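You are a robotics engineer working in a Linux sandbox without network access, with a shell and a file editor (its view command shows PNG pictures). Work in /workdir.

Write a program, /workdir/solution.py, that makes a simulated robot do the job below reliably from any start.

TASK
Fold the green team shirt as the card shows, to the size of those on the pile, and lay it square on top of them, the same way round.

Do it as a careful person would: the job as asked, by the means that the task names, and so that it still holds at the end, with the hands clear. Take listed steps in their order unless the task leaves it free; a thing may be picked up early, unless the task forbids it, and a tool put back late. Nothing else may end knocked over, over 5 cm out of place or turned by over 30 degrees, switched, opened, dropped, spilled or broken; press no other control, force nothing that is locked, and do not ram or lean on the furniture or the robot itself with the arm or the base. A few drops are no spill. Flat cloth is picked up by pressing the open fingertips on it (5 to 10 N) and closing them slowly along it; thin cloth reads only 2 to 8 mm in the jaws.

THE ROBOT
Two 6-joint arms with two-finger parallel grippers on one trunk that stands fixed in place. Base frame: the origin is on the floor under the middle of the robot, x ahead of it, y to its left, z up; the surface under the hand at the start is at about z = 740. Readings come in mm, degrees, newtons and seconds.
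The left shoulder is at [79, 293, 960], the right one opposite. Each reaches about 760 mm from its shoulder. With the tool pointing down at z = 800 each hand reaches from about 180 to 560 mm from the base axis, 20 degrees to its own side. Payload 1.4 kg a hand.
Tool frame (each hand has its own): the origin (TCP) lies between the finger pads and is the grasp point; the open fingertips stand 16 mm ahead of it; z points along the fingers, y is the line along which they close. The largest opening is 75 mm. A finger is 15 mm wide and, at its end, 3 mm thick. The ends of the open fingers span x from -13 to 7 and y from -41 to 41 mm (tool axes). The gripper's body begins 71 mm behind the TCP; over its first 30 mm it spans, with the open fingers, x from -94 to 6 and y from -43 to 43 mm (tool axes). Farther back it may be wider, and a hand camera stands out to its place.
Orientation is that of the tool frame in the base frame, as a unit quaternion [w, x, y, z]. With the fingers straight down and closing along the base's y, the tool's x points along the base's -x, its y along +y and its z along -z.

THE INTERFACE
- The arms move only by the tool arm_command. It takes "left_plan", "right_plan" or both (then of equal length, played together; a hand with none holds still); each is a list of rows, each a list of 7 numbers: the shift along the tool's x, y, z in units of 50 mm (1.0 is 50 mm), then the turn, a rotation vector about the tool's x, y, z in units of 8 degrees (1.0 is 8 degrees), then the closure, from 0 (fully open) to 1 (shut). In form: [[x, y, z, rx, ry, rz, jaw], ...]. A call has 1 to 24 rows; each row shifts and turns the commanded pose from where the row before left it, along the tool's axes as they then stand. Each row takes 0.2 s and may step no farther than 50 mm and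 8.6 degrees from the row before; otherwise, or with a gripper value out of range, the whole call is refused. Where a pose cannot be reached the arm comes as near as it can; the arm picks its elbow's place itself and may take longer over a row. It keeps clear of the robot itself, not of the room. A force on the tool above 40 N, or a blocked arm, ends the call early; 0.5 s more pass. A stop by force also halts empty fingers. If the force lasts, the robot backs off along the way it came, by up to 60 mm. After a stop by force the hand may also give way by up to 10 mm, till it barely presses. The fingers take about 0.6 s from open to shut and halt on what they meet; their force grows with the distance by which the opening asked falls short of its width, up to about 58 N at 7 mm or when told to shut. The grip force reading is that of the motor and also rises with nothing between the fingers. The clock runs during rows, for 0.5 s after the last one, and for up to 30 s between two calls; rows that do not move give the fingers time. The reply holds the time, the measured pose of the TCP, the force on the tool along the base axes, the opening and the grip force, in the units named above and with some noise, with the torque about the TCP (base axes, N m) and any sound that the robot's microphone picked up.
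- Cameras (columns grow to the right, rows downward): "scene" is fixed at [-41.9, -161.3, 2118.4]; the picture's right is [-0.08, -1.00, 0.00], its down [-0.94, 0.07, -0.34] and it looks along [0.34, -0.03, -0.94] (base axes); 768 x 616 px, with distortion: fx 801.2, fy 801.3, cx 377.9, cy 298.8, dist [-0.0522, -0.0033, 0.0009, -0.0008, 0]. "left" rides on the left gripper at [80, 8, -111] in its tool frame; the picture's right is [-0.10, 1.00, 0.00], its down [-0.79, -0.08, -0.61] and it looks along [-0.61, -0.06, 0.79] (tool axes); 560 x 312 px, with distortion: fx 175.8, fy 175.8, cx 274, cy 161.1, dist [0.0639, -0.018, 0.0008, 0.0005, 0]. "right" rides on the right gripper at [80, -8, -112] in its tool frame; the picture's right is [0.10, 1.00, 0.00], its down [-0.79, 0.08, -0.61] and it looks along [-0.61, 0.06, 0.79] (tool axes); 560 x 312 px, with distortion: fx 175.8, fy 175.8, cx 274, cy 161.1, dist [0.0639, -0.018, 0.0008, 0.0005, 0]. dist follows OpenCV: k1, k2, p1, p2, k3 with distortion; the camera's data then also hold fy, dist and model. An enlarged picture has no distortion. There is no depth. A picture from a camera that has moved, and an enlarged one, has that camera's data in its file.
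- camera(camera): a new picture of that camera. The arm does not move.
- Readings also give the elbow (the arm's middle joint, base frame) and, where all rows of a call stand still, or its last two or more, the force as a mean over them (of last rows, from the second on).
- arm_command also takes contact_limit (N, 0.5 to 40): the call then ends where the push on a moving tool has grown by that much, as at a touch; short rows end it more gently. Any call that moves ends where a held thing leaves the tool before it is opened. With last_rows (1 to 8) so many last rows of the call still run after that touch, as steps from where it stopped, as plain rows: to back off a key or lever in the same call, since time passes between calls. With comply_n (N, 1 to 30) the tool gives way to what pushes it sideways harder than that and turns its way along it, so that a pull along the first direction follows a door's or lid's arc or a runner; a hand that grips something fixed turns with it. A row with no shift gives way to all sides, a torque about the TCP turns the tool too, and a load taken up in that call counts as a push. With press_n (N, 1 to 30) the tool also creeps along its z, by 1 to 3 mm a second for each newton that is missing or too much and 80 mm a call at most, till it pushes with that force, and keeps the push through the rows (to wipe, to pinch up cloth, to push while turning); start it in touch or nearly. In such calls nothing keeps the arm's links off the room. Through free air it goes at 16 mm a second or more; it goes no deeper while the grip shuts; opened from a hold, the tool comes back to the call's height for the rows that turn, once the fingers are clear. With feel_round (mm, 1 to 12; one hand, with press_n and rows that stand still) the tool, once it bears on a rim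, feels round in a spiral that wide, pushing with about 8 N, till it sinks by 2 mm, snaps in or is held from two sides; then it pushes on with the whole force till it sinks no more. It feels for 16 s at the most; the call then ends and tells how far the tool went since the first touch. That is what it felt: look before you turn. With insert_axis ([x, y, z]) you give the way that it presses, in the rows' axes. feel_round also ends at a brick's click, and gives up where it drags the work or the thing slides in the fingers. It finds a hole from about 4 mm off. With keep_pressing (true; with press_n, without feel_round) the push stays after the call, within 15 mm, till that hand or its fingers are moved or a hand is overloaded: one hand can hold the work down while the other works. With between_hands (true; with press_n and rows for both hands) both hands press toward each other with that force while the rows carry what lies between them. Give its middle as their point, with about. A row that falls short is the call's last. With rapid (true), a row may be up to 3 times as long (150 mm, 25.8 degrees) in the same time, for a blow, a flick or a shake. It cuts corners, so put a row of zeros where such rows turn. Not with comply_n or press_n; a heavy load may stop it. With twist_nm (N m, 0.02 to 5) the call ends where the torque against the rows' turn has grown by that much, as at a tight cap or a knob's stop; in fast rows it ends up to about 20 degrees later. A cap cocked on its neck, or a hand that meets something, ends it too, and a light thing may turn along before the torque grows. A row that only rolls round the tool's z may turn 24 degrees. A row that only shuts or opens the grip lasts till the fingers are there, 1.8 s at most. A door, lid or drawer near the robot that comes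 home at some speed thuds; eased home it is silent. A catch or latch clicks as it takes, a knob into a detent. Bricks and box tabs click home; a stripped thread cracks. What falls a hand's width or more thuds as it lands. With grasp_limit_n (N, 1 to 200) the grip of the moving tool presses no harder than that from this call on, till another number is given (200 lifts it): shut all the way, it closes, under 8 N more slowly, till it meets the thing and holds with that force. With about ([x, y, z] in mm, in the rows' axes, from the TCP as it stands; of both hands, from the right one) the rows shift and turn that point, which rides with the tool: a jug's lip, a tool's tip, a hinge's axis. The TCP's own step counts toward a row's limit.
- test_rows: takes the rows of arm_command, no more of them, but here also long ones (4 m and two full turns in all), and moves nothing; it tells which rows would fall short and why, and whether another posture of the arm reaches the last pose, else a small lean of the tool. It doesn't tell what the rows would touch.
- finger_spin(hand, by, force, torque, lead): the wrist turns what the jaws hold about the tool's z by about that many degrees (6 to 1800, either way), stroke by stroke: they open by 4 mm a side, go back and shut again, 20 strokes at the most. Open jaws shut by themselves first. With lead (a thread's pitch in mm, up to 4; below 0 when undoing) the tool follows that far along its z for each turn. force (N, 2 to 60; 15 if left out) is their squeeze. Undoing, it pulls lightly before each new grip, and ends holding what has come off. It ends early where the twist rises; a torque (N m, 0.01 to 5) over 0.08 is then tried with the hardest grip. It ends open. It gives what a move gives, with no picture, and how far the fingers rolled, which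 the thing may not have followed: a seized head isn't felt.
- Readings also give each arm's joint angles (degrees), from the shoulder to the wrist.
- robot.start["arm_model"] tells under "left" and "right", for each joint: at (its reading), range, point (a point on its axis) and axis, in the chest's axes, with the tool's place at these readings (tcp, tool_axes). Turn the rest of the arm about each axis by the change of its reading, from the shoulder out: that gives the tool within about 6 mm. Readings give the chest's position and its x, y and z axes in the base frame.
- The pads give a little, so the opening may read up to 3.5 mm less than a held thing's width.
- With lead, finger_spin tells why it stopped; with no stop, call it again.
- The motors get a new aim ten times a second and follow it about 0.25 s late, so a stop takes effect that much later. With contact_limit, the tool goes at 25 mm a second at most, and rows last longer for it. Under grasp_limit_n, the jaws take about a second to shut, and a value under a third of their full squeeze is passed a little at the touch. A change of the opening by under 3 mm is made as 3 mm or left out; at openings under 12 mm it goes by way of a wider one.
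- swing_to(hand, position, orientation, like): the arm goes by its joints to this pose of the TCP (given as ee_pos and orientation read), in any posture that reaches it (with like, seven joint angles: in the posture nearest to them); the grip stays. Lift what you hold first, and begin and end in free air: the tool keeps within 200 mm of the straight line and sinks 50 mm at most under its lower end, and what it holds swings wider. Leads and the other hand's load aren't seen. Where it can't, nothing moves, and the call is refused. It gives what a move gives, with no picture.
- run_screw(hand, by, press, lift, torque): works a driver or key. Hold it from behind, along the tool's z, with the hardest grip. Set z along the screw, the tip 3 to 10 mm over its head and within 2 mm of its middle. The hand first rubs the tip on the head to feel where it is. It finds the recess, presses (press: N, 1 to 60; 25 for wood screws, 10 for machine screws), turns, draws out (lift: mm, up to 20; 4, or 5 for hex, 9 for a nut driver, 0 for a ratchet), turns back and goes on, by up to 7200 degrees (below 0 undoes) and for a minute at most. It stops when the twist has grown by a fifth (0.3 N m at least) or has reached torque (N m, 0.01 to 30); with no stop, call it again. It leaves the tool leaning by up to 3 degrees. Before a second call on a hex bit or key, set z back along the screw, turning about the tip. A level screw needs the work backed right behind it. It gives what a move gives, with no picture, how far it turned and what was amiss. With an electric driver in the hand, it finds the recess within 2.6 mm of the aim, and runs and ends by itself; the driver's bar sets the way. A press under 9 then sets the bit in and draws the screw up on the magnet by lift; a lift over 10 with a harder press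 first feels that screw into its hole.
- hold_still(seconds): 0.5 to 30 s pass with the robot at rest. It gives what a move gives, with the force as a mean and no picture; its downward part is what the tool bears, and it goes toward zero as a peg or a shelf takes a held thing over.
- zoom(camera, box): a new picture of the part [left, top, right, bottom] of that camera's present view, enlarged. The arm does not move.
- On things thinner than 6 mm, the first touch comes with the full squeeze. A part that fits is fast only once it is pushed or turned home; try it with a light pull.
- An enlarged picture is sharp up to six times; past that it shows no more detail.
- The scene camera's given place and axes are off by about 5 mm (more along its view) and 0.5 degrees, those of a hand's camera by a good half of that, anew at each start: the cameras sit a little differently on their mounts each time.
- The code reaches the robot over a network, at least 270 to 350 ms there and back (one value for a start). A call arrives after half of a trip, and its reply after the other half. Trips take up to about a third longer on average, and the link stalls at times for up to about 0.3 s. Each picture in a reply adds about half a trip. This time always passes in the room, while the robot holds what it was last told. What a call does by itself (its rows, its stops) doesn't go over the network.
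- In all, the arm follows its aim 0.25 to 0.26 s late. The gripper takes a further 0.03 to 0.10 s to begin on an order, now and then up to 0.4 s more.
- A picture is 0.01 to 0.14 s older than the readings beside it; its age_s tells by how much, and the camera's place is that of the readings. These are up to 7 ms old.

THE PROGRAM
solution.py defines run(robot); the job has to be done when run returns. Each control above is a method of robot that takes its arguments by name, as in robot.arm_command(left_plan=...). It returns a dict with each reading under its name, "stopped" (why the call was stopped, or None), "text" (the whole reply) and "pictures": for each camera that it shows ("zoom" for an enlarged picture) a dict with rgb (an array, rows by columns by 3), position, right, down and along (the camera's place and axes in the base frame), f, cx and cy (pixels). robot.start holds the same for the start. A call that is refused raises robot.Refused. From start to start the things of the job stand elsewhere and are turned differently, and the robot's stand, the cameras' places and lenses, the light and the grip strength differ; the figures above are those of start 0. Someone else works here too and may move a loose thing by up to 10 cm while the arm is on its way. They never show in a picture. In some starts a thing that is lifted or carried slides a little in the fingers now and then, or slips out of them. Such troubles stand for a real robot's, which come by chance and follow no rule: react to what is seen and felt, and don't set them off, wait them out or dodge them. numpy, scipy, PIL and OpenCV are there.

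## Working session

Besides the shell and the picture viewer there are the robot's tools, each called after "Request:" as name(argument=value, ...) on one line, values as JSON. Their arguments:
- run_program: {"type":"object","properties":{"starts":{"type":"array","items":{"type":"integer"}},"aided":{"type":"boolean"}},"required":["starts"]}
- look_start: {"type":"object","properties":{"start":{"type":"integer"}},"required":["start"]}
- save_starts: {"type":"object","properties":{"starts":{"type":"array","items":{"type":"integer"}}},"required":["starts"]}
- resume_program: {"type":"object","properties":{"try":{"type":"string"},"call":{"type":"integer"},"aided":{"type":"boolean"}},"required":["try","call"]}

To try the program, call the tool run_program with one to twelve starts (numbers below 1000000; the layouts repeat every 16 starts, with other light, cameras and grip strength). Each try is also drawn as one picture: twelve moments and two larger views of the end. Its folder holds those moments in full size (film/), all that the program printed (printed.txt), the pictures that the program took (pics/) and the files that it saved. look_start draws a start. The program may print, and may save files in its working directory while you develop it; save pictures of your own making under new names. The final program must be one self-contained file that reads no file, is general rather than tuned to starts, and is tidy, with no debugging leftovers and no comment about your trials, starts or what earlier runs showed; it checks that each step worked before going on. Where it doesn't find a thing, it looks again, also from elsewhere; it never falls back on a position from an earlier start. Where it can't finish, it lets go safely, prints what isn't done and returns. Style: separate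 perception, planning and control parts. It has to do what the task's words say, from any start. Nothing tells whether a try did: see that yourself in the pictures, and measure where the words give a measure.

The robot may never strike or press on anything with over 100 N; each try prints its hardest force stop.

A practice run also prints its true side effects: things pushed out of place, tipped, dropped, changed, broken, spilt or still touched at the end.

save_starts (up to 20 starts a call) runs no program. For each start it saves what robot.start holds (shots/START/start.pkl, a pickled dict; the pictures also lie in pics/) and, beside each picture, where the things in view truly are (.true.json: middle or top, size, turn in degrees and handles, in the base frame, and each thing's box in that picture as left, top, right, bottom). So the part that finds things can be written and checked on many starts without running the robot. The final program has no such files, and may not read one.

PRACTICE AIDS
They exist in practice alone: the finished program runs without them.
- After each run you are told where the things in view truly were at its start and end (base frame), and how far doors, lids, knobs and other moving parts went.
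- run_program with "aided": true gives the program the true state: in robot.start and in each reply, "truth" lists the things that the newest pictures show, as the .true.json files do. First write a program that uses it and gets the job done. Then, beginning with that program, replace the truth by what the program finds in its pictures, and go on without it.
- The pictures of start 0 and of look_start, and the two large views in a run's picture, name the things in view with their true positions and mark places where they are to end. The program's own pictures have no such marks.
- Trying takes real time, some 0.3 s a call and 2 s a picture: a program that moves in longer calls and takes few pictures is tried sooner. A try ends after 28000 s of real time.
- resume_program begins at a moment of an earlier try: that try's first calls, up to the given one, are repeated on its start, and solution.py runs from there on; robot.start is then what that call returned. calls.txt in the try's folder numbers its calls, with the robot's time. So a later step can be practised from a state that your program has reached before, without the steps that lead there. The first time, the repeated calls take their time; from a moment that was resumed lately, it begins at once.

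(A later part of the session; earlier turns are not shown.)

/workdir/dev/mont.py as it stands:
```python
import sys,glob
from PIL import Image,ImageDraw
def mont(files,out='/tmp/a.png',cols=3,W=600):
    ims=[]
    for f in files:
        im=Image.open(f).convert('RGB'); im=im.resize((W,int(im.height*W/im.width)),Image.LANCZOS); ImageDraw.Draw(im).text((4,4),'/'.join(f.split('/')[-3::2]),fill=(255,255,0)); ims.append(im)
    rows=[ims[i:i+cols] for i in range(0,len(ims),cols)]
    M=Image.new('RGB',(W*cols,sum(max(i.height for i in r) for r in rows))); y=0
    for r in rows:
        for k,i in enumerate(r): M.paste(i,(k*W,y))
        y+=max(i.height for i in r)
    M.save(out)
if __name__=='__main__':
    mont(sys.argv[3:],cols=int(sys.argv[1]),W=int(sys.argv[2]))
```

Request:
run_program(starts=[0,1,19,35,51,67,83,99,115,131,147,163], aided=true)

```text
start 0: the program ran to its end; ended at 107 s after 351 calls; force stops 0; side effects: none; picture: runs/004_start0/film.png
truly, at the start (base frame, mm): green team shirt middle [499.0, 65.0, 742.0], its own corners (two of the hem, then the upper outer ends) [[241.0, -119.0, 742.0], [238.0, 246.0, 743.0], [624.0, 341.0, 743.0], [628.0, -208.0, 743.0]], the middle of its top edge [723.0, 67.0, 742.0], 100% lying open; folded team shirt middle [334.0, -324.0, 792.0], turned -103.0 degrees; folded team shirt middle [335.0, -340.0, 771.0], turned -101.0 degrees; folded team shirt middle [342.0, -333.0, 750.0], turned -104.0 degrees
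truly, at the end (base frame, mm): green team shirt middle [499.0, 65.0, 742.0], its own corners (two of the hem, then the upper outer ends) [[241.0, -119.0, 742.0], [238.0, 246.0, 743.0], [624.0, 341.0, 743.0], [628.0, -208.0, 743.0]], the middle of its top edge [723.0, 67.0, 742.0], 100% lying open; folded team shirt middle [334.0, -324.0, 792.0], turned -103.0 degrees; folded team shirt middle [335.0, -340.0, 771.0], turned -101.0 degrees; folded team shirt middle [342.0, -333.0, 750.0], turned -104.0 degrees; folding card middle [688.0, -471.0, 873.0], turned -89.0 degrees
  c1 t=2.3 rt=3 left cmd=[380. 450. 950.] err=[-0.1  3.3  3.1] rot=[0.2 0.1 0.4] F=[1.3, 0.2, -0.8] op=75.0 g=0.0
  c1 t=2.3 rt=3 right cmd=[ 380. -420. 1000.] err=[-1.6 -2.5 -1.2] rot=[-0.3  0.2 -0.2] F=[-3.4, 3.1, -2.3] op=75.0 g=0.0

start 1: the program ran to its end; ended at 194 s after 501 calls; force stops 0; side effects: none; picture: runs/004_start1/film.png
truly, at the start (base frame, mm): green team shirt middle [518.0, 131.0, 742.0], its own corners (two of the hem, then the upper outer ends) [[255.0, -47.0, 742.0], [262.0, 318.0, 743.0], [650.0, 403.0, 743.0], [640.0, -146.0, 743.0]], the middle of its top edge [742.0, 127.0, 742.0], 100% lying open; folded team shirt middle [454.0, -311.0, 792.0], turned -87.0 degrees; folded team shirt middle [461.0, -314.0, 771.0], turned -86.0 degrees; folded team shirt middle [465.0, -310.0, 750.0], turned -88.0 degrees
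truly, at the end (base frame, mm): green team shirt middle [518.0, 131.0, 742.0], its own corners (two of the hem, then the upper outer ends) [[255.0, -47.0, 742.0], [262.0, 318.0, 743.0], [650.0, 403.0, 743.0], [640.0, -146.0, 743.0]], the middle of its top edge [742.0, 127.0, 742.0], 100% lying open; folded team shirt middle [454.0, -311.0, 792.0], turned -87.0 degrees; folded team shirt middle [461.0, -314.0, 771.0], turned -86.0 degrees; folded team shirt middle [465.0, -310.0, 750.0], turned -88.0 degrees; folding card middle [796.0, -408.0, 873.0], turned -88.0 degrees
  c1 t=3.9 rt=4 left cmd=[380. 450. 950.] err=[-1.   0.  -0.1] rot=[-0.   0.4  0.3] F=[-4.8, -3.1, -2.4] op=75.0 g=0.0
  c1 t=3.9 rt=4 right cmd=[ 380. -420. 1000.] err=[-2.5  1.1 -1. ] rot=[ 0.   0.1 -0.1] F=[2.6, -0.7, 2.1] op=75.0 g=0.1

start 19: the program ran to its end; ended at 40 s after 19 calls; force stops 0; side effects: none; picture: runs/004_start19/film.png
truly, at the start (base frame, mm): green team shirt middle [498.0, 71.0, 742.0], its own corners (two of the hem, then the upper outer ends) [[249.0, -127.0, 742.0], [228.0, 238.0, 743.0], [609.0, 352.0, 743.0], [641.0, -196.0, 743.0]], the middle of its top edge [722.0, 83.0, 742.0], 100% lying open; folded team shirt middle [461.0, -420.0, 792.0], turned -102.0 degrees; folded team shirt middle [462.0, -435.0, 771.0], turned -101.0 degrees; folded team shirt middle [468.0, -429.0, 750.0], turned -104.0 degrees
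truly, at the end (base frame, mm): green team shirt middle [473.0, 54.0, 744.0], its own corners (two of the hem, then the upper outer ends) [[249.0, -150.0, 742.0], [246.0, 42.0, 755.0], [522.0, 334.0, 742.0], [639.0, -184.0, 742.0]], the middle of its top edge [692.0, 102.0, 742.0], 90% lying open; folded team shirt middle [461.0, -420.0, 792.0], turned -102.0 degrees; folded team shirt middle [462.0, -435.0, 771.0], turned -101.0 degrees; folded team shirt middle [468.0, -429.0, 750.0], turned -104.0 degrees
  c1 t=3.9 rt=3 right cmd=[ 300. -520. 1020.] err=[ 1.8  0.3 -0.1] rot=[-0.6 -0.2 -0.1] F=[-0.4, 0.6, 0.7] op=75.1 g=0.1
hem left [  3. -20.   0.] 0.6 [  8. -10.  30.] 0.3
  c2 t=7.1 rt=7 left cmd=[243. 237. 774.] err=[ 1.3 -0.7  1.8] rot=[ 0.1 -0.1 -0.1] F=[-3.5, 1.2, 2.4] op=44.9 g=0.2
  c3 t=10.6 rt=64 left cmd=[245. 214. 749.] err=[-5.9  0.7 15.1] rot=[-0.5  2.6  0.1] F=[0.2, 2.7, 10.8] op=3.8 g=6.0
  c4 pic ('left',) [[238.0, -119.0, 742.0], [225.0, 209.0, 744.0], [594.0, 358.0, 742.0], [629.0, -190.0, 742.0]] [710.0, 90.0, 742.0] 756.0
  c5 t=14.5 rt=123 left cmd=[248. 105. 766.] err=[1.1 2.6 5. ] rot=[-0.2  0.1 -0.4] F=[-1.5, 3.7, 4.0] op=3.8 g=5.8
  c6 pic ('left',) [[239.0, -128.0, 742.0], [232.0, 104.0, 746.0], [553.0, 339.0, 742.0], [632.0, -187.0, 742.0]] [704.0, 95.0, 742.0] 766.0
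  c7 t=18.8 rt=200 left cmd=[235.  56. 837.] err=[-1.  -1.1 -1.3] rot=[ 0.8  0.1 -0.1] F=[2.8, -2.4, 0.9] op=29.9 g=0.0
  c8 t=20.9 rt=202 left cmd=[486. 130. 926.] err=[-2.7 -0.1 -4.7] rot=[0.3 1.7 0.3] F=[-4.2, 1.3, -0.3] op=74.8 g=0.0
  c9 pic ('left',) [[249.0, -150.0, 742.0], [246.0, 42.0, 755.0], [522.0, 334.0, 742.0], [639.0, -184.0, 742.0]] [692.0, 102.0, 742.0] 768.0
sleeve left [18. 10.  0.] 0.2 [-22.  30.  20.] 1.9
  c11 t=24.9 rt=209 left cmd=[557. 326. 772.] err=[0.2 0.8 3.8] rot=[ 0.3 -0.3  0.2] F=[0.2, -1.0, 2.9] op=44.7 g=0.0
  c12 t=28.5 rt=223 left cmd=[564. 305. 747.] err=[-0.2  7.   6.2] rot=[ 0.6 -0.2  0.2] F=[-1.3, 0.3, 1.7] op=0.0 g=40.0
  c13 pic ('left',) [[249.0, -150.0, 742.0], [246.0, 42.0, 755.0], [522.0, 334.0, 742.0], [639.0, -184.0, 742.0]] [692.0, 102.0, 742.0] 768.0
  c14 t=33.5 rt=230 left cmd=[570.  57. 767.] err=[ 2.8 -1.3  9.2] rot=[-0.8 -1.1  0. ] F=[7.1, -5.0, -0.3] op=0.0 g=40.2
  c15 pic ('left',) [[249.0, -150.0, 742.0], [246.0, 42.0, 755.0], [522.0, 334.0, 742.0], [639.0, -184.0, 742.0]] [692.0, 102.0, 742.0] 768.0
  c16 t=37.2 rt=235 left cmd=[552.   3. 832.] err=[ 5.  -2.   7.1] rot=[-1.1 -1.8  0.3] F=[-11.7, 7.0, -0.6] op=29.9 g=0.0
  c17 t=39.2 rt=236 left cmd=[486. 130. 926.] err=[-0.9  0.3 -1.9] rot=[ 0.3 -0.3 -0.5] F=[11.7, -4.1, 2.1] op=74.8 g=0.0
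  c18 pic ('left',) [[249.0, -150.0, 742.0], [246.0, 42.0, 755.0], [522.0, 334.0, 742.0], [639.0, -184.0, 742.0]] [692.0, 102.0, 742.0] 768.0
MARK end 19 {"left": [[485.51, 129.65, 926.13], [-0.08676, 3.05313, 0.00379], 0.0], "right": [[300.0, -520.0, 1020.0], [0.76928, 2.87098, -0.0673], 0.0]}

start 35: the program ran to its end; ended at 42 s after 19 calls; force stops 0; side effects: none; picture: runs/004_start35/film.png
truly, at the start (base frame, mm): green team shirt middle [498.0, 71.0, 742.0], its own corners (two of the hem, then the upper outer ends) [[249.0, -126.0, 742.0], [228.0, 238.0, 743.0], [609.0, 352.0, 743.0], [641.0, -196.0, 743.0]], the middle of its top edge [722.0, 84.0, 742.0], 100% lying open
truly, at the end (base frame, mm): green team shirt middle [481.0, 48.0, 744.0], its own corners (two of the hem, then the upper outer ends) [[262.0, -158.0, 742.0], [242.0, 33.0, 756.0], [518.0, 315.0, 742.0], [645.0, -187.0, 742.0]], the middle of its top edge [701.0, 99.0, 742.0], 87% lying open; folded team shirt middle [461.0, -420.0, 792.0], turned -102.0 degrees; folded team shirt middle [462.0, -435.0, 771.0], turned -101.0 degrees; folded team shirt middle [469.0, -429.0, 750.0], turned -104.0 degrees
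  c1 t=4.0 rt=4 right cmd=[ 300. -520. 1020.] err=[ 0.2  2.7 -0.8] rot=[-0.3 -0.  -0. ] F=[-3.0, 4.4, -2.7] op=75.0 g=0.1
hem left [  3. -20.   0.] 0.6 [  8. -10.  30.] 0.3
  c2 t=7.2 rt=7 left cmd=[243. 238. 774.] err=[ 2.4 -0.5  0.5] rot=[ 0.2 -0.1  0. ] F=[0.7, 0.1, 3.2] op=28.0 g=0.0
  c3 t=10.8 rt=67 left cmd=[244. 224. 749.] err=[-3.9 -1.5 14.6] rot=[-1.   1.9  0.5] F=[1.0, 1.0, 10.9] op=2.5 g=40.6
  c4 pic ('left',) [[246.0, -127.0, 742.0], [229.0, 216.0, 741.0], [598.0, 356.0, 742.0], [638.0, -192.0, 742.0]] [715.0, 89.0, 742.0] 752.0
  c5 t=14.8 rt=127 left cmd=[249.  97. 766.] err=[ 1.4 -0.4  5.9] rot=[-0.6  0.  -0.1] F=[-2.9, 3.6, 3.2] op=2.5 g=40.8
  c6 pic ('left',) [[246.0, -131.0, 742.0], [235.0, 93.0, 744.0], [546.0, 325.0, 742.0], [640.0, -189.0, 742.0]] [710.0, 94.0, 742.0] 767.0
  c7 t=19.2 rt=201 left cmd=[236.  47. 837.] err=[-1.4  0.4 -0.7] rot=[0.8 0.1 0.1] F=[4.5, -3.5, -1.6] op=30.5 g=0.0
  c8 t=21.4 rt=203 left cmd=[485. 130. 926.] err=[-4.6 -1.5 -0.9] rot=[-0.1  0.5  0.1] F=[11.7, -4.9, 3.1] op=75.0 g=0.0
  c9 pic ('left',) [[262.0, -158.0, 742.0], [242.0, 33.0, 756.0], [518.0, 315.0, 742.0], [645.0, -187.0, 742.0]] [701.0, 99.0, 742.0] 767.0
sleeve left [18. 10.  0.] 0.2 [-17.  30.  10.] 2.1
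  c11 t=25.7 rt=211 left cmd=[559. 326. 772.] err=[0.6 0.6 3.6] rot=[ 0.1 -0.3  0.1] F=[-8.1, -1.0, 1.2] op=27.7 g=0.0
  c12 t=29.3 rt=214 left cmd=[563. 313. 747.] err=[0.1 5.7 6.1] rot=[ 0.5 -0.1 -0.1] F=[-3.4, 0.4, 2.1] op=0.0 g=37.5
  c13 pic ('left',) [[262.0, -158.0, 742.0], [242.0, 33.0, 756.0], [518.0, 315.0, 742.0], [645.0, -187.0, 742.0]] [701.0, 99.0, 742.0] 767.0
  c14 t=34.5 rt=221 left cmd=[572.  53. 767.] err=[ 0.3 -0.7  2.6] rot=[-0.3  0.2  0.3] F=[-3.4, 1.8, 1.1] op=0.0 g=37.5
  c15 pic ('left',) [[262.0, -158.0, 742.0], [242.0, 33.0, 756.0], [518.0, 315.0, 742.0], [645.0, -187.0, 742.0]] [701.0, 99.0, 742.0] 767.0
  c16 t=38.4 rt=226 left cmd=[552.  -4. 830.] err=[-0.4 -1.6 -0.5] rot=[ 0.1 -0.6  0.2] F=[-3.7, 2.3, -1.3] op=29.7 g=0.1
  c17 t=40.5 rt=228 left cmd=[485. 130. 926.] err=[ 1.9 -0.6 -0.4] rot=[ 0.3 -0.1 -0.2] F=[0.1, -0.7, -0.8] op=74.5 g=0.0
  c18 pic ('left',) [[262.0, -158.0, 742.0], [242.0, 33.0, 756.0], [518.0, 315.0, 742.0], [645.0, -187.0, 742.0]] [701.0, 99.0, 742.0] 767.0
MARK end 19 {"left": [[485.44, 130.4, 926.13], [-0.08833, 3.05308, 0.00386], 0.0], "right": [[300.0, -520.0, 1020.0], [0.76928, 2.87098, -0.0673], 0.0]}

start 51: the program ran to its end; ended at 46 s after 19 calls; force stops 0; side effects: none; picture: runs/004_start51/film.png
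truly, at the start (base frame, mm): green team shirt middle [498.0, 71.0, 742.0], its own corners (two of the hem, then the upper outer ends) [[249.0, -127.0, 742.0], [228.0, 238.0, 743.0], [609.0, 352.0, 743.0], [641.0, -196.0, 743.0]], the middle of its top edge [722.0, 83.0, 742.0], 100% lying open; folded team shirt middle [461.0, -420.0, 792.0], turned -102.0 degrees; folded team shirt middle [462.0, -435.0, 771.0], turned -101.0 degrees; folded team shirt middle [468.0, -429.0, 750.0], turned -104.0 degrees
truly, at the end (base frame, mm): green team shirt middle [480.0, 48.0, 744.0], its own corners (two of the hem, then the upper outer ends) [[264.0, -160.0, 742.0], [233.0, 50.0, 753.0], [514.0, 310.0, 742.0], [644.0, -187.0, 742.0]], the middle of its top edge [699.0, 99.0, 742.0], 89% lying open; folded team shirt middle [461.0, -420.0, 792.0], turned -102.0 degrees; folded team shirt middle [462.0, -435.0, 771.0], turned -101.0 degrees; folded team shirt middle [468.0, -429.0, 750.0], turned -104.0 degrees
  c1 t=3.9 rt=4 right cmd=[ 300. -520. 1020.] err=[ 1.  -1.6 -1.3] rot=[-0.3 -0.1 -0. ] F=[-3.4, 3.6, -3.0] op=75.0 g=0.0
hem left [  3. -20.   0.] 0.6 [  8. -10.  30.] 0.3
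  c2 t=7.1 rt=7 left cmd=[243. 237. 774.] err=[ 2.1 -0.1 -0.5] rot=[ 0.3 -0.5  0.2] F=[-0.1, -1.3, 3.2] op=28.3 g=0.1
  c3 t=10.8 rt=61 left cmd=[244. 223. 749.] err=[-4.1 -1.5 15. ] rot=[-1.2  2.   0.8] F=[0.2, 1.8, 11.2] op=2.3 g=22.2
  c4 pic ('left',) [[244.0, -126.0, 742.0], [223.0, 215.0, 746.0], [596.0, 356.0, 742.0], [636.0, -191.0, 742.0]] [713.0, 90.0, 742.0] 754.0
  c5 t=15.0 rt=126 left cmd=[249.  88. 766.] err=[0.1 2.4 6.2] rot=[ 0.2  0.3 -0.1] F=[-2.2, 2.0, 3.1] op=2.3 g=21.9
  c6 pic ('left',) [[244.0, -129.0, 742.0], [228.0, 86.0, 747.0], [540.0, 318.0, 742.0], [637.0, -189.0, 742.0]] [709.0, 93.0, 742.0] 767.0
  c7 t=23.8 rt=231 left cmd=[236.  52. 830.] err=[-0.7  0.6 -1.4] rot=[ 0.6  0.2 -0.2] F=[4.5, -4.4, -2.3] op=13.2 g=0.1
  c8 t=25.8 rt=233 left cmd=[486. 130. 926.] err=[-3.4 -1.6 -2.7] rot=[0.1 0.8 0.2] F=[-10.4, 3.4, -3.6] op=74.8 g=0.0
  c9 pic ('left',) [[264.0, -160.0, 742.0], [233.0, 50.0, 753.0], [514.0, 310.0, 742.0], [644.0, -187.0, 742.0]] [699.0, 99.0, 742.0] 767.0
sleeve left [28. 10.  0.] 0.2 [-32.  30.  20.] 1.9
  c11 t=30.1 rt=238 left cmd=[557. 325. 772.] err=[1.2 0.3 5.7] rot=[-0.3 -0.4 -0.1] F=[-11.6, 0.4, 1.3] op=27.5 g=0.1
  c12 t=33.8 rt=242 left cmd=[563. 312. 747.] err=[-1.1  4.6  6.1] rot=[0.8 0.1 0. ] F=[-4.3, 1.5, 2.0] op=0.0 g=36.4
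  c13 pic ('left',) [[264.0, -160.0, 742.0], [233.0, 50.0, 753.0], [514.0, 310.0, 742.0], [644.0, -187.0, 742.0]] [699.0, 99.0, 742.0] 767.0
  c14 t=39.1 rt=246 left cmd=[571.  40. 767.] err=[-0.4  1.5  4.2] rot=[-0.5 -0.2  0.3] F=[3.6, -2.0, -1.4] op=0.0 g=36.5
  c15 pic ('left',) [[264.0, -160.0, 742.0], [233.0, 50.0, 753.0], [514.0, 310.0, 742.0], [644.0, -187.0, 742.0]] [699.0, 99.0, 742.0] 767.0
  c16 t=43.0 rt=251 left cmd=[556.   0. 827.] err=[ 0.7  1.8 -3.9] rot=[ 0.  -0.1  0.5] F=[12.2, -6.7, -1.4] op=13.0 g=0.0
  c17 t=45.1 rt=253 left cmd=[486. 130. 926.] err=[ 0.1  1.  -4.4] rot=[0.3 0.4 0.1] F=[11.8, -4.5, 2.4] op=74.5 g=0.1
  c18 pic ('left',) [[264.0, -160.0, 742.0], [233.0, 50.0, 753.0], [514.0, 310.0, 742.0], [644.0, -187.0, 742.0]] [699.0, 99.0, 742.0] 767.0
MARK end 19 {"left": [[485.51, 129.65, 926.13], [-0.08676, 3.05313, 0.00379], 0.0], "right": [[300.0, -520.0, 1020.0], [0.76928, 2.87098, -0.0673], 0.0]}

start 67: the program ran to its end; ended at 41 s after 23 calls; force stops 1, the hardest at 40 N; side effects: uniforme is still touched; picture: runs/004_start67/film.png
truly, at the start (base frame, mm): green team shirt middle [498.0, 71.0, 742.0], its own corners (two of the hem, then the upper outer ends) [[249.0, -126.0, 742.0], [228.0, 238.0, 743.0], [609.0, 352.0, 743.0], [641.0, -196.0, 743.0]], the middle of its top edge [722.0, 84.0, 742.0], 100% lying open
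truly, at the end (base frame, mm): green team shirt middle [514.0, 41.0, 743.0], its own corners (two of the hem, then the upper outer ends) [[290.0, -181.0, 742.0], [281.0, 175.0, 750.0], [576.0, 332.0, 742.0], [667.0, -200.0, 741.0]], the middle of its top edge [726.0, 84.0, 742.0], 96% lying open; folded team shirt middle [461.0, -420.0, 792.0], turned -102.0 degrees; folded team shirt middle [462.0, -435.0, 771.0], turned -101.0 degrees; folded team shirt middle [469.0, -429.0, 750.0], turned -104.0 degrees
 865.] err=[ 32.4   3.7 -67.5] rot=[ 50.2 -14.9  -7.8] F=[1.4, 0.0, -0.9] op=30.0 g=0.0
   STOP None ['left hand out of reach, approached as far as the arm can: row 1 (row 1: joint 4 at its end (1 is at the shoulder); short by 42.0 mm and 5.0 degrees)']
  c10 t=19.8 rt=84 left cmd=[485. 130. 926.] err=[-214.6  -48.8 -129.1] rot=[42.5  6.8 18. ] F=[-1.5, 1.1, -0.7] op=37.9 g=0.1
  c11 pic ('left',) [[250.0, -125.0, 742.0], [228.0, 227.0, 749.0], [607.0, 352.0, 742.0], [641.0, -196.0, 742.0]] [721.0, 84.0, 742.0] 755.0
sleeve left [ 23.   0. -45.] 0.0 [-22.  30.  20.] 1.6
  c13 t=24.1 rt=95 left cmd=[556. 343. 780.] err=[-298.2    2.8   56. ] rot=[43.   6.9 17.9] F=[1.1, -2.1, 2.6] op=39.8 g=0.0
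  c14 t=27.3 rt=99 left cmd=[558. 298. 760.] err=[-293.5   30.4   31.3] rot=[42.3  7.  17.7] F=[0.0, 0.2, 0.8] op=39.8 g=0.1
  c15 pic ('left',) [[250.0, -125.0, 742.0], [228.0, 227.0, 749.0], [607.0, 352.0, 742.0], [641.0, -196.0, 742.0]] [721.0, 84.0, 742.0] 755.0
  c16 t=30.1 rt=104 left cmd=[553. 311. 749.] err=[-298.1   33.4   41. ] rot=[42.9  7.1 18.1] F=[2.6, -0.6, 0.3] op=0.0 g=40.4
  c17 pic ('left',) [[250.0, -125.0, 742.0], [228.0, 227.0, 749.0], [607.0, 352.0, 742.0], [641.0, -196.0, 742.0]] [721.0, 84.0, 742.0] 755.0
   STOP stopped in row 18 (left hand): the arm was blocked; the commanded pose is now the measured one []
  c18 t=35.4 rt=154 left cmd=[570.  60. 767.] err=[-207.9  105.    14.2] rot=[58.8 10.3  8.9] F=[2.2, -1.0, 0.3] op=0.0 g=39.7
  c19 pic ('left',) [[277.0, -153.0, 742.0], [264.0, 206.0, 749.0], [594.0, 342.0, 742.0], [666.0, -200.0, 742.0]] [728.0, 84.0, 742.0] 765.0
   STOP None ['left hand out of reach, approached as far as the arm can: row 9 (row 9: joint 4 at its end (1 is at the shoulder); short by 10.0 mm and 0.0 degrees)']
  c20 t=38.6 rt=182 left cmd=[552.   7. 832.] err=[-174.5  124.1  -53.9] rot=[75.2 -0.2 13.8] F=[-3.8, 6.5, 14.8] op=28.8 g=0.0
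   STOP None ['left hand out of reach, approached as far as the arm can: row 1 (row 1: joint 4 at its end (1 is at the shoulder); short by 25.0 mm and 6.0 degrees)']
  c21 t=39.6 rt=188 left cmd=[485. 130. 926.] err=[-105.9    0.7 -144.9] rot=[ 71.9  -5.5 -25.3] F=[-1.0, 2.3, 16.3] op=36.5 g=0.1
  c22 pic ('left',) [[290.0, -181.0, 742.0], [281.0, 175.0, 750.0], [576.0, 332.0, 742.0], [667.0, -200.0, 741.0]] [726.0, 84.0, 742.0] 774.0
MARK end 23 {"left": [[485.44, 130.4, 926.13], [-0.08833, 3.05308, 0.00386], 0.0], "right": [[300.0, -520.0, 1020.0], [0.76928, 2.87098, -0.0673], 0.0]}

start 83: the program ran to its end; ended at 41 s after 19 calls; force stops 0; side effects: none; picture: runs/004_start83/film.png
truly, at the start (base frame, mm): green team shirt middle [498.0, 71.0, 742.0], its own corners (two of the hem, then the upper outer ends) [[249.0, -126.0, 742.0], [228.0, 238.0, 743.0], [609.0, 352.0, 743.0], [641.0, -196.0, 743.0]], the middle of its top edge [722.0, 84.0, 742.0], 100% lying open; folded team shirt middle [461.0, -420.0, 792.0], turned -102.0 degrees; folded team shirt middle [462.0, -435.0, 771.0], turned -101.0 degrees; folded team shirt middle [469.0, -429.0, 750.0], turned -104.0 degrees
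truly, at the end (base frame, mm): green team shirt middle [481.0, 45.0, 744.0], its own corners (two of the hem, then the upper outer ends) [[240.0, -129.0, 742.0], [248.0, 90.0, 756.0], [575.0, 33.0, 759.0], [633.0, -186.0, 742.0]], the middle of its top edge [701.0, 97.0, 742.0], 80% lying open; folded team shirt middle [461.0, -420.0, 792.0], turned -102.0 degrees; folded team shirt middle [462.0, -435.0, 771.0], turned -101.0 degrees; folded team shirt middle [469.0, -429.0, 750.0], turned -104.0 degrees
  c1 t=3.9 rt=4 right cmd=[ 300. -520. 1020.] err=[-1.   0.5  0. ] rot=[-0.2 -0.2  0.2] F=[-4.5, 4.9, -3.7] op=74.9 g=0.2
hem left [  3. -20.   0.] 0.6 [  8. -10.  40.] 0.3
  c2 t=7.2 rt=7 left cmd=[244. 232. 774.] err=[-0.   1.9  1.7] rot=[ 0.3 -0.4 -0.2] F=[-3.9, -0.7, 2.2] op=60.2 g=0.1
  c3 t=10.9 rt=56 left cmd=[245. 202. 749.] err=[-8.5  1.1 15. ] rot=[-0.6  2.6  0. ] F=[-0.1, 2.4, 9.4] op=3.5 g=37.7
  c4 pic ('left',) [[237.0, -120.0, 742.0], [224.0, 196.0, 743.0], [591.0, 358.0, 742.0], [629.0, -189.0, 742.0]] [709.0, 92.0, 742.0] 759.0
  c5 t=14.8 rt=137 left cmd=[247. 116. 764.] err=[0.8 2.5 9.1] rot=[ 0.3  0.3 -0.6] F=[-0.6, 1.9, 4.2] op=3.5 g=38.0
  c6 pic ('left',) [[237.0, -123.0, 742.0], [231.0, 120.0, 745.0], [558.0, 340.0, 742.0], [630.0, -187.0, 742.0]] [706.0, 94.0, 742.0] 770.0
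  c7 t=18.9 rt=173 left cmd=[233.  91. 864.] err=[-0.2  0.  -1.8] rot=[0.6 0.  0. ] F=[0.5, -1.3, -0.5] op=30.4 g=0.1
  c8 t=21.0 rt=175 left cmd=[485. 130. 926.] err=[-3.8 -1.3 -1.6] rot=[0.2 1.  0.1] F=[5.3, -1.7, 1.2] op=74.9 g=0.1
  c9 pic ('left',) [[240.0, -129.0, 742.0], [247.0, 93.0, 759.0], [556.0, 342.0, 742.0], [630.0, -187.0, 742.0]] [703.0, 95.0, 742.0] 767.0
sleeve left [28. 10.  0.] 0.2 [-22.  30.  20.] 1.5
  c11 t=25.4 rt=182 left cmd=[550. 320. 772.] err=[ 0.9 -1.5  4.1] rot=[-0.1 -0.2 -0.1] F=[1.2, -0.4, 0.9] op=60.2 g=0.0
  c12 t=29.1 rt=198 left cmd=[564. 293. 747.] err=[3.6 2.4 7.7] rot=[ 0.  -1.2 -0.1] F=[-2.4, 0.1, 1.8] op=2.9 g=52.4
  c13 pic ('left',) [[240.0, -129.0, 742.0], [248.0, 93.0, 759.0], [576.0, 305.0, 757.0], [633.0, -186.0, 742.0]] [700.0, 97.0, 742.0] 766.0
  c14 t=34.1 rt=231 left cmd=[570.  60. 772.] err=[ 1.4 -0.2  5.1] rot=[-0.5 -0.3  0.4] F=[6.4, -4.1, 0.0] op=2.9 g=51.8
  c15 pic ('left',) [[240.0, -129.0, 742.0], [248.0, 90.0, 756.0], [579.0, 56.0, 783.0], [633.0, -186.0, 742.0]] [701.0, 97.0, 742.0] 783.0
  c16 t=38.0 rt=252 left cmd=[552.   7. 837.] err=[ 3.3 -2.7  2.8] rot=[-0.7 -1.3  0.2] F=[6.6, -4.9, -1.1] op=30.1 g=0.1
  c17 t=40.2 rt=254 left cmd=[485. 130. 926.] err=[ 1.   0.6 -5. ] rot=[0.5 0.2 0. ] F=[11.4, -5.1, 2.5] op=74.9 g=0.1
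  c18 pic ('left',) [[240.0, -129.0, 742.0], [248.0, 90.0, 756.0], [575.0, 33.0, 759.0], [633.0, -186.0, 742.0]] [701.0, 97.0, 742.0] 770.0
MARK end 19 {"left": [[485.44, 130.4, 926.13], [-0.08833, 3.05308, 0.00386], 0.0], "right": [[300.0, -520.0, 1020.0], [0.76928, 2.87098, -0.0673], 0.0]}

start 99: the program ran to its end; ended at 40 s after 19 calls; force stops 0; side effects: none; picture: runs/004_start99/film.png
truly, at the start (base frame, mm): green team shirt middle [498.0, 71.0, 742.0], its own corners (two of the hem, then the upper outer ends) [[249.0, -126.0, 742.0], [228.0, 238.0, 743.0], [609.0, 352.0, 743.0], [641.0, -196.0, 743.0]], the middle of its top edge [722.0, 84.0, 742.0], 100% lying open; folded team shirt middle [461.0, -420.0, 792.0], turned -102.0 degrees
truly, at the end (base frame, mm): green team shirt middle [496.0, 33.0, 745.0], its own corners (two of the hem, then the upper outer ends) [[260.0, -135.0, 742.0], [231.0, 100.0, 747.0], [605.0, 7.0, 757.0], [647.0, -187.0, 742.0]], the middle of its top edge [713.0, 97.0, 742.0], 75% lying open; folded team shirt middle [461.0, -420.0, 792.0], turned -102.0 degrees; folded team shirt middle [462.0, -435.0, 771.0], turned -101.0 degrees; folded team shirt middle [469.0, -429.0, 750.0], turned -104.0 degrees
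  c1 t=3.9 rt=3 right cmd=[ 300. -520. 1020.] err=[-0.9  1.  -0.4] rot=[-0.2  0.1 -0.3] F=[-3.7, 5.3, -2.8] op=74.9 g=0.2
sleeve left [28. 10.  0.] 0.2 [-32.  30.  20.] 1.9
  c2 t=7.1 rt=7 left cmd=[556. 326. 772.] err=[-1.  -4.2  3.4] rot=[-0.3 -0.  -0.2] F=[3.5, 0.9, 0.7] op=28.1 g=0.1
  c3 t=10.7 rt=47 left cmd=[563. 313. 747.] err=[3.6 0.4 7.6] rot=[-0.3 -1.1 -0.1] F=[-2.8, 0.0, 2.0] op=1.8 g=43.8
  c4 pic ('left',) [[253.0, -125.0, 742.0], [226.0, 238.0, 742.0], [596.0, 351.0, 748.0], [643.0, -189.0, 742.0]] [719.0, 92.0, 742.0] 753.0
  c5 t=16.2 rt=155 left cmd=[571.  41. 767.] err=[ 0.5 -1.3  2.9] rot=[-0.5 -0.3  0.4] F=[8.9, -6.2, -1.0] op=1.8 g=42.8
  c6 pic ('left',) [[253.0, -125.0, 742.0], [239.0, 159.0, 752.0], [601.0, 44.0, 787.0], [643.0, -189.0, 742.0]] [719.0, 92.0, 742.0] 787.0
  c7 t=19.8 rt=182 left cmd=[550. -12. 832.] err=[-1.  -1.7 -7.6] rot=[0.1 0.3 0.3] F=[7.7, -4.1, -1.5] op=30.2 g=0.1
  c8 t=21.9 rt=185 left cmd=[485. 130. 926.] err=[ 0.2  1.7 -1.5] rot=[ 0.2  0.2 -0.1] F=[-10.6, 3.5, -4.0] op=74.5 g=0.1
  c9 pic ('left',) [[253.0, -125.0, 742.0], [239.0, 160.0, 751.0], [606.0, 7.0, 758.0], [643.0, -189.0, 742.0]] [719.0, 92.0, 742.0] 767.0
hem left [  3. -20.   0.] 0.6 [  3. -15.  20.] 0.4
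  c11 t=26.0 rt=191 left cmd=[244. 229. 774.] err=[1.9 1.1 2.5] rot=[ 0.4 -0.1 -0. ] F=[0.9, 0.1, 1.0] op=44.6 g=0.1
  c12 t=29.6 rt=195 left cmd=[245. 207. 749.] err=[ 2.7 16.5 13.9] rot=[ 2.8  0.1 -1.5] F=[1.9, 5.8, 12.4] op=0.0 g=37.5
  c13 pic ('left',) [[253.0, -125.0, 742.0], [239.0, 160.0, 751.0], [606.0, 7.0, 758.0], [643.0, -189.0, 742.0]] [719.0, 92.0, 742.0] 767.0
  c14 t=33.2 rt=200 left cmd=[248. 117. 768.] err=[0.9 1.4 3.2] rot=[-0.7  0.   0.3] F=[-0.2, 1.2, 4.4] op=0.0 g=37.6
  c15 pic ('left',) [[253.0, -125.0, 742.0], [239.0, 160.0, 751.0], [606.0, 7.0, 758.0], [643.0, -189.0, 742.0]] [719.0, 92.0, 742.0] 767.0
  c16 t=36.9 rt=217 left cmd=[234.  64. 835.] err=[ 0.2  0.4 -0.2] rot=[ 0.2  0.1 -0.1] F=[6.0, -3.0, -2.2] op=29.9 g=0.1
  c17 t=39.2 rt=219 left cmd=[485. 130. 926.] err=[-0.3 -0.4 -1.4] rot=[-0.7  0.4  0.4] F=[-3.0, 1.5, -1.0] op=74.5 g=0.1
  c18 pic ('left',) [[260.0, -135.0, 742.0], [231.0, 100.0, 747.0], [605.0, 7.0, 757.0], [647.0, -187.0, 742.0]] [713.0, 97.0, 742.0] 765.0
MARK end 19 {"left": [[485.44, 130.4, 926.13], [-0.08833, 3.05308, 0.00386], 0.0], "right": [[300.0, -520.0, 1020.0], [0.76928, 2.87098, -0.0673], 0.0]}

start 115: the program ran to its end; ended at 22 s after 10 calls; force stops 0; side effects: none; picture: runs/004_start115/film.png
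truly, at the start (base frame, mm): green team shirt middle [498.0, 71.0, 742.0], its own corners (two of the hem, then the upper outer ends) [[249.0, -127.0, 742.0], [228.0, 238.0, 743.0], [609.0, 352.0, 743.0], [641.0, -196.0, 743.0]], the middle of its top edge [722.0, 83.0, 742.0], 100% lying open; folded team shirt middle [461.0, -420.0, 792.0], turned -102.0 degrees; folded team shirt middle [462.0, -435.0, 771.0], turned -101.0 degrees; folded team shirt middle [468.0, -429.0, 750.0], turned -104.0 degrees
truly, at the end (base frame, mm): green team shirt middle [494.0, 62.0, 744.0], its own corners (two of the hem, then the upper outer ends) [[249.0, -118.0, 742.0], [278.0, 237.0, 742.0], [537.0, 298.0, 741.0], [638.0, -191.0, 742.0]], the middle of its top edge [717.0, 89.0, 742.0], 91% lying open; folded team shirt middle [461.0, -420.0, 792.0], turned -102.0 degrees; folded team shirt middle [462.0, -435.0, 771.0], turned -101.0 degrees; folded team shirt middle [468.0, -429.0, 750.0], turned -104.0 degrees
  c1 t=3.9 rt=4 right cmd=[ 300. -520. 1020.] err=[-1.4  1.3  0.7] rot=[-0.4  0.1 -0.2] F=[-1.8, 3.2, -4.0] op=75.0 g=0.0
 left [3. 0. 0.] 0.0 [ 3. 10. 20.] 0.2
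  c2 t=7.2 rt=7 left cmd=[455. 248. 771.] err=[-0.4 -0.1  2.3] rot=[ 0.2 -0.2  0.2] F=[-4.2, 0.6, 1.9] op=30.1 g=0.0
  c3 t=10.8 rt=52 left cmd=[456. 233. 746.] err=[ 2.2  2.6 11.7] rot=[ 0.  -0.6 -0.2] F=[-2.5, 0.9, 4.2] op=1.9 g=16.0
  c4 pic ('left',) [[250.0, -119.0, 742.0], [235.0, 246.0, 742.0], [600.0, 354.0, 742.0], [637.0, -191.0, 742.0]] [719.0, 89.0, 742.0] 751.0
   STOP stopped in row 13 (left hand): the held thing left the tool; the commanded pose is now the measured one []
  c5 t=15.0 rt=125 left cmd=[470. 114. 766.] err=[-0.4  3.2 14.3] rot=[-2.   1.  -0.4] F=[0.0, -0.8, -0.9] op=0.0 g=0.0
  c6 pic ('left',) [[249.0, -118.0, 742.0], [278.0, 237.0, 742.0], [537.0, 298.0, 741.0], [638.0, -191.0, 742.0]] [717.0, 89.0, 742.0] 769.0
  c7 t=18.8 rt=138 left cmd=[454.  61. 832.] err=[ 3.7  2.7 18.7] rot=[-2.1 -0.3 -0.3] F=[1.1, -0.7, -0.2] op=29.9 g=0.1
  c8 t=20.8 rt=140 left cmd=[486. 130. 926.] err=[-1.   9.3  7.5] rot=[-1.   2.1 -0.2] F=[-6.7, 1.7, -1.9] op=75.0 g=0.0
  c9 pic ('left',) [[249.0, -118.0, 742.0], [278.0, 237.0, 742.0], [537.0, 298.0, 741.0], [638.0, -191.0, 742.0]] [717.0, 89.0, 742.0] 769.0
MARK end 10 {"left": [[485.51, 129.65, 926.13], [-0.08676, 3.05313, 0.00379], 0.0], "right": [[300.0, -520.0, 1020.0], [0.76928, 2.87098, -0.0673], 0.0]}

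start 131: the program ran to its end; ended at 41 s after 19 calls; force stops 0; side effects: none; picture: runs/004_start131/film.png
truly, at the start (base frame, mm): green team shirt middle [498.0, 71.0, 742.0], its own corners (two of the hem, then the upper outer ends) [[249.0, -126.0, 742.0], [228.0, 238.0, 743.0], [609.0, 352.0, 743.0], [641.0, -196.0, 743.0]], the middle of its top edge [722.0, 84.0, 742.0], 100% lying open; folded team shirt middle [461.0, -420.0, 792.0], turned -102.0 degrees; folded team shirt middle [462.0, -435.0, 771.0], turned -101.0 degrees; folded team shirt middle [469.0, -429.0, 750.0], turned -104.0 degrees
truly, at the end (base frame, mm): green team shirt middle [487.0, 54.0, 743.0], its own corners (two of the hem, then the upper outer ends) [[270.0, -159.0, 742.0], [217.0, 156.0, 748.0], [560.0, 336.0, 742.0], [647.0, -190.0, 742.0]], the middle of its top edge [708.0, 94.0, 742.0], 99% lying open; folded team shirt middle [461.0, -420.0, 792.0], turned -102.0 degrees; folded team shirt middle [462.0, -435.0, 771.0], turned -101.0 degrees; folded team shirt middle [469.0, -429.0, 750.0], turned -104.0 degrees
  c1 t=3.9 rt=3 right cmd=[ 300. -520. 1020.] err=[ 0.5 -1.  -1.2] rot=[-0.3 -0.   0.1] F=[1.4, 1.2, 0.0] op=75.0 g=0.1
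hem left [  3. -20.   0.] 0.6 [  8. -10.  30.] 0.3
  c2 t=7.1 rt=7 left cmd=[243. 239. 774.] err=[-0.6  0.   0.5] rot=[ 0.2 -0.3 -0.3] F=[0.2, -0.2, 2.1] op=19.8 g=0.0
  c3 t=10.7 rt=61 left cmd=[244. 229. 745.] err=[-5.6 -1.7 19.3] rot=[-1.2  2.7  0.5] F=[2.1, 2.0, 14.3] op=0.0 g=18.8
  c4 pic ('left',) [[248.0, -128.0, 742.0], [226.0, 225.0, 744.0], [600.0, 355.0, 742.0], [640.0, -193.0, 742.0]] [716.0, 88.0, 742.0] 749.0
  c5 t=14.8 rt=99 left cmd=[249.  92. 766.] err=[-1.5  0.3  3.8] rot=[-0.4  0.1  0. ] F=[-0.9, 2.3, 2.5] op=0.0 g=19.3
  c6 pic ('left',) [[248.0, -128.0, 742.0], [234.0, 225.0, 748.0], [600.0, 355.0, 742.0], [640.0, -193.0, 742.0]] [717.0, 88.0, 742.0] 756.0
  c7 t=19.0 rt=162 left cmd=[234.  43. 837.] err=[-0.8  1.7 -1.8] rot=[ 0.4  0.2 -0.1] F=[3.2, -2.9, -1.5] op=30.1 g=0.0
  c8 t=21.1 rt=164 left cmd=[485. 130. 926.] err=[-1.6  1.3 -4.6] rot=[-0.1  1.1  0. ] F=[-11.1, 4.0, -4.4] op=75.0 g=0.1
  c9 pic ('left',) [[270.0, -159.0, 742.0], [216.0, 154.0, 748.0], [557.0, 342.0, 742.0], [646.0, -190.0, 742.0]] [708.0, 94.0, 742.0] 763.0
sleeve left [33. 10.  0.] 0.2 [-32.  30.  20.] 1.6
  c11 t=25.1 rt=173 left cmd=[557. 328. 772.] err=[ 2.  -1.4  4.7] rot=[-0.3 -0.  -0.2] F=[-4.6, -0.1, 1.5] op=20.1 g=0.1
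  c12 t=28.7 rt=226 left cmd=[562. 320. 743.] err=[ 3.8  2.  11.2] rot=[-0.1 -1.4 -0.1] F=[-2.8, 0.3, 3.3] op=0.0 g=9.2
  c13 pic ('left',) [[270.0, -159.0, 742.0], [217.0, 156.0, 748.0], [570.0, 328.0, 743.0], [647.0, -190.0, 742.0]] [708.0, 94.0, 742.0] 763.0
  c14 t=34.0 rt=242 left cmd=[571.  40. 767.] err=[-2.4 -2.3  2.4] rot=[-0.3  0.2 -0. ] F=[-11.1, 7.4, 2.0] op=0.0 g=9.9
  c15 pic ('left',) [[270.0, -159.0, 742.0], [217.0, 156.0, 748.0], [560.0, 336.0, 742.0], [647.0, -190.0, 742.0]] [708.0, 94.0, 742.0] 763.0
  c16 t=37.6 rt=247 left cmd=[550. -13. 832.] err=[-3.1  2.2 -9.5] rot=[0.6 0.7 0.2] F=[7.6, -5.6, -1.9] op=30.4 g=0.0
  c17 t=39.6 rt=248 left cmd=[485. 130. 926.] err=[ 2.   1.3 -5.2] rot=[ 0.5  1.6 -0.3] F=[-7.2, 3.2, -2.2] op=75.0 g=0.1
  c18 pic ('left',) [[270.0, -159.0, 742.0], [217.0, 156.0, 748.0], [560.0, 336.0, 742.0], [647.0, -190.0, 742.0]] [708.0, 94.0, 742.0] 763.0
MARK end 19 {"left": [[485.44, 130.4, 926.13], [-0.08833, 3.05308, 0.00386], 0.0], "right": [[300.0, -520.0, 1020.0], [0.76928, 2.87098, -0.0673], 0.0]}

start 147: the program ran to its end; ended at 45 s after 23 calls; force stops 1, the hardest at 40 N; side effects: none; picture: runs/004_start147/film.png
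truly, at the start (base frame, mm): green team shirt middle [498.0, 71.0, 742.0], its own corners (two of the hem, then the upper outer ends) [[249.0, -127.0, 742.0], [228.0, 238.0, 743.0], [609.0, 352.0, 743.0], [641.0, -196.0, 743.0]], the middle of its top edge [722.0, 83.0, 742.0], 100% lying open; folded team shirt middle [461.0, -420.0, 792.0], turned -102.0 degrees
truly, at the end (base frame, mm): green team shirt middle [481.0, 46.0, 744.0], its own corners (two of the hem, then the upper outer ends) [[258.0, -159.0, 742.0], [230.0, 52.0, 760.0], [521.0, 315.0, 742.0], [648.0, -190.0, 742.0]], the middle of its top edge [701.0, 96.0, 742.0], 90% lying open; folded team shirt middle [461.0, -420.0, 792.0], turned -102.0 degrees; folded team shirt middle [462.0, -435.0, 771.0], turned -101.0 degrees; folded team shirt middle [468.0, -429.0, 750.0], turned -104.0 degrees
 0.9 -1.5] F=[-0.8, -0.3, 1.2] op=20.1 g=0.1
  c6 pic ('left',) [[249.0, -127.0, 742.0], [229.0, 237.0, 742.0], [609.0, 352.0, 742.0], [641.0, -196.0, 742.0]] [722.0, 83.0, 742.0] 747.0
  c7 t=16.0 rt=97 left cmd=[248.  98. 766.] err=[2.6 8.4 8.4] rot=[ 4.4  0.1 -1.4] F=[-0.8, 2.8, 5.5] op=1.4 g=52.4
  c8 pic ('left',) [[249.0, -131.0, 742.0], [239.0, 115.0, 749.0], [557.0, 324.0, 742.0], [642.0, -194.0, 742.0]] [716.0, 88.0, 742.0] 766.0
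  c9 t=20.5 rt=182 left cmd=[236.  49. 837.] err=[ 0.3  2.5 -5.6] rot=[ 5.2  0.2 -0.8] F=[0.4, 0.6, -0.7] op=29.9 g=0.0
   STOP None ['left hand out of reach, approached as far as the arm can: row 6 (row 6: joint 4 at its end (1 is at the shoulder); short by 9.0 mm and 1.0 degrees)']
  c10 t=22.5 rt=185 left cmd=[486. 130. 926.] err=[ -9.8 -10.3  -5.2] rot=[ 4.2  1.6 -0.5] F=[-7.1, 3.4, -2.2] op=74.8 g=0.1
  c11 pic ('left',) [[258.0, -159.0, 742.0], [230.0, 52.0, 760.0], [521.0, 315.0, 742.0], [648.0, -190.0, 742.0]] [702.0, 96.0, 742.0] 767.0
sleeve left [ 33.   0. -20.] 0.0 [-27.  30.  20.] 1.5
  c13 t=26.7 rt=192 left cmd=[559. 329. 774.] err=[-2.4 -0.8 17.6] rot=[ 4.7  0.3 -0.7] F=[10.6, 1.8, 0.6] op=25.2 g=0.0
  c14 t=30.0 rt=196 left cmd=[560. 304. 753.] err=[-6.8  1.9  9.1] rot=[ 4.2  0.9 -1.2] F=[2.2, 0.8, -0.2] op=25.2 g=0.1
  c15 pic ('left',) [[258.0, -159.0, 742.0], [230.0, 52.0, 760.0], [521.0, 315.0, 742.0], [648.0, -190.0, 742.0]] [702.0, 96.0, 742.0] 767.0
  c16 t=32.7 rt=199 left cmd=[554. 313. 752.] err=[-6.9 -0.1  8.1] rot=[ 4.2  1.  -0.6] F=[3.1, 0.3, -1.4] op=0.0 g=40.1
  c17 pic ('left',) [[258.0, -159.0, 742.0], [230.0, 52.0, 760.0], [521.0, 315.0, 742.0], [648.0, -190.0, 742.0]] [702.0, 96.0, 742.0] 767.0
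  c18 t=37.9 rt=205 left cmd=[571.  45. 767.] err=[-8.  -1.4 -4.1] rot=[ 3.5  0.4 -0.7] F=[8.2, -5.8, -0.5] op=0.0 g=39.8
  c19 pic ('left',) [[258.0, -159.0, 742.0], [230.0, 52.0, 760.0], [521.0, 315.0, 742.0], [648.0, -190.0, 742.0]] [702.0, 96.0, 742.0] 767.0
  c20 t=41.6 rt=222 left cmd=[551.  -9. 832.] err=[ -8.   -8.5 -10.5] rot=[ 3.3 -0.6 -0.9] F=[-2.9, 2.7, 0.3] op=29.6 g=0.2
  c21 t=43.6 rt=224 left cmd=[486. 130. 926.] err=[ -9.7  -9.8 -12. ] rot=[ 5.4  1.9 -1.3] F=[-4.4, 1.7, -1.8] op=74.5 g=0.0
  c22 pic ('left',) [[258.0, -159.0, 742.0], [230.0, 52.0, 760.0], [521.0, 315.0, 742.0], [648.0, -190.0, 742.0]] [701.0, 96.0, 742.0] 767.0
MARK end 23 {"left": [[485.51, 129.65, 926.13], [-0.08676, 3.05313, 0.00379], 0.0], "right": [[300.0, -520.0, 1020.0], [0.76928, 2.87098, -0.0673], 0.0]}

start 163: the program ran to its end; ended at 23 s after 10 calls; force stops 0; side effects: none; picture: runs/004_start163/film.png
truly, at the start (base frame, mm): green team shirt middle [498.0, 71.0, 742.0], its own corners (two of the hem, then the upper outer ends) [[249.0, -127.0, 742.0], [228.0, 238.0, 743.0], [609.0, 352.0, 743.0], [641.0, -196.0, 743.0]], the middle of its top edge [722.0, 83.0, 742.0], 100% lying open; folded team shirt middle [461.0, -420.0, 792.0], turned -102.0 degrees; folded team shirt middle [462.0, -435.0, 771.0], turned -101.0 degrees; folded team shirt middle [468.0, -429.0, 750.0], turned -104.0 degrees
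truly, at the end (base frame, mm): green team shirt middle [498.0, 44.0, 745.0], its own corners (two of the hem, then the upper outer ends) [[251.0, -124.0, 742.0], [271.0, 228.0, 747.0], [570.0, 122.0, 760.0], [641.0, -190.0, 742.0]], the middle of its top edge [718.0, 91.0, 742.0], 81% lying open; folded team shirt middle [461.0, -420.0, 792.0], turned -102.0 degrees; folded team shirt middle [462.0, -435.0, 771.0], turned -101.0 degrees; folded team shirt middle [468.0, -429.0, 750.0], turned -104.0 degrees
  c1 t=3.9 rt=4 right cmd=[ 300. -520. 1020.] err=[-0.8 -1.  -1. ] rot=[-0.4  0.1 -0.1] F=[-2.6, 4.2, -3.6] op=74.9 g=0.1
sleeve left [23.  0.  0.] 0.0 [-17.  25.  20.] 1.1
  c2 t=7.3 rt=7 left cmd=[517. 299. 771.] err=[-0.4 -0.6  2.6] rot=[ 0.2 -0.1  0.2] F=[-8.4, 0.0, 1.5] op=30.0 g=0.0
  c3 t=11.0 rt=71 left cmd=[523. 285. 746.] err=[ 3.1  2.8 10.5] rot=[-0.3 -0.8  0.2] F=[-3.3, 0.4, 2.7] op=3.0 g=42.4
  c4 pic ('left',) [[252.0, -126.0, 742.0], [226.0, 238.0, 742.0], [600.0, 355.0, 742.0], [641.0, -190.0, 742.0]] [719.0, 90.0, 742.0] 751.0
  c5 t=15.9 rt=173 left cmd=[536.  69. 767.] err=[2.2 0.6 4.6] rot=[-0.6 -0.3  0.5] F=[-10.5, 7.0, 1.4] op=2.7 g=41.6
  c6 pic ('left',) [[251.0, -124.0, 742.0], [272.0, 227.0, 747.0], [575.0, 127.0, 760.0], [641.0, -190.0, 742.0]] [718.0, 91.0, 742.0] 782.0
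  c7 t=19.8 rt=211 left cmd=[518.  16. 832.] err=[ 3.1 -2.9  1. ] rot=[-0.7 -1.   0. ] F=[6.1, -5.4, -1.6] op=30.0 g=0.1
  c8 t=21.9 rt=213 left cmd=[486. 130. 926.] err=[ 0.7  2.1 -1.8] rot=[ 0.6  0.2 -0.4] F=[12.3, -4.8, 3.2] op=74.9 g=0.1
  c9 pic ('left',) [[251.0, -124.0, 742.0], [271.0, 228.0, 747.0], [570.0, 122.0, 760.0], [641.0, -190.0, 742.0]] [718.0, 91.0, 742.0] 769.0
MARK end 10 {"left": [[485.51, 129.65, 926.13], [-0.08676, 3.05313, 0.00379], 0.0], "right": [[300.0, -520.0, 1020.0], [0.76928, 2.87098, -0.0673], 0.0]}
```

```bash
cd /workdir/runs; ls -lt --time-style=full-iso 004*/printed.txt 004*/solution.py | cut -c40-
```

```text
27 16:33:07.890096701 +0000 004_start83/printed.txt
27 16:32:31.590095374 +0000 004_start99/printed.txt
27 16:32:20.846094981 +0000 004_start51/printed.txt
27 16:32:16.642094827 +0000 004_start131/printed.txt
27 16:32:03.930094363 +0000 004_start19/printed.txt
27 16:32:02.074094295 +0000 004_start67/printed.txt
27 16:31:56.610094095 +0000 004_start35/printed.txt
27 16:31:53.938093998 +0000 004_start147/printed.txt
27 16:31:42.466093578 +0000 004_start163/printed.txt
27 16:31:13.810092531 +0000 004_start115/printed.txt
27 16:28:52.794087377 +0000 004_start1/printed.txt
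27 16:28:49.173383892 +0000 004_start83/solution.py
27 16:28:48.967804894 +0000 004_start99/solution.py
27 16:28:48.179032211 +0000 004_start1/solution.py
27 16:28:47.966775414 +0000 004_start115/solution.py
27 16:28:46.590968696 +0000 004_start67/solution.py
27 16:28:40.594086931 +0000 004_start0/printed.txt
27 16:28:36.690878916 +0000 004_start0/solution.py
27 16:28:06.089024520 +0000 004_start147/solution.py
27 16:28:05.005991854 +0000 004_start35/solution.py
27 16:28:04.878036892 +0000 004_start163/solution.py
27 16:28:04.064682780 +0000 004_start51/solution.py
27 16:28:03.799279656 +0000 004_start19/solution.py
27 16:28:02.364277382 +0000 004_start131/solution.py
```

```bash
cd /workdir/runs; python3 /workdir/dev/mont.py 4 480 $(ls 004_start99/pics/*_left.png | tail -6 | head -3) $(ls 004_start99/pics/*zoom.png | head -1) $(ls 004_start83/pics/*_left.png | tail -6| head -3)  $(ls 004_start83/pics/*zoom.png | head -1)  $(ls 004_start83/pics/*_left.png | tail -3)  $(ls 004_start83/pics/*zoom.png | tail -1) $(ls 004_start163/pics/*_left.png | tail -3) $(ls 004_start163/pics/*zoom.png | tail -1); ls 004_start99/pics
```

```text
000_left.json
000_left.png
000_right.json
000_right.png
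000_scene.json
000_scene.png
005_left.json
005_left.png
008_left.json
008_left.png
012_left.json
012_left.png
013_zoom.json
013_zoom.png
017_left.json
017_left.png
019_left.json
019_left.png
023_left.json
023_left.png
024_zoom.json
024_zoom.png
```

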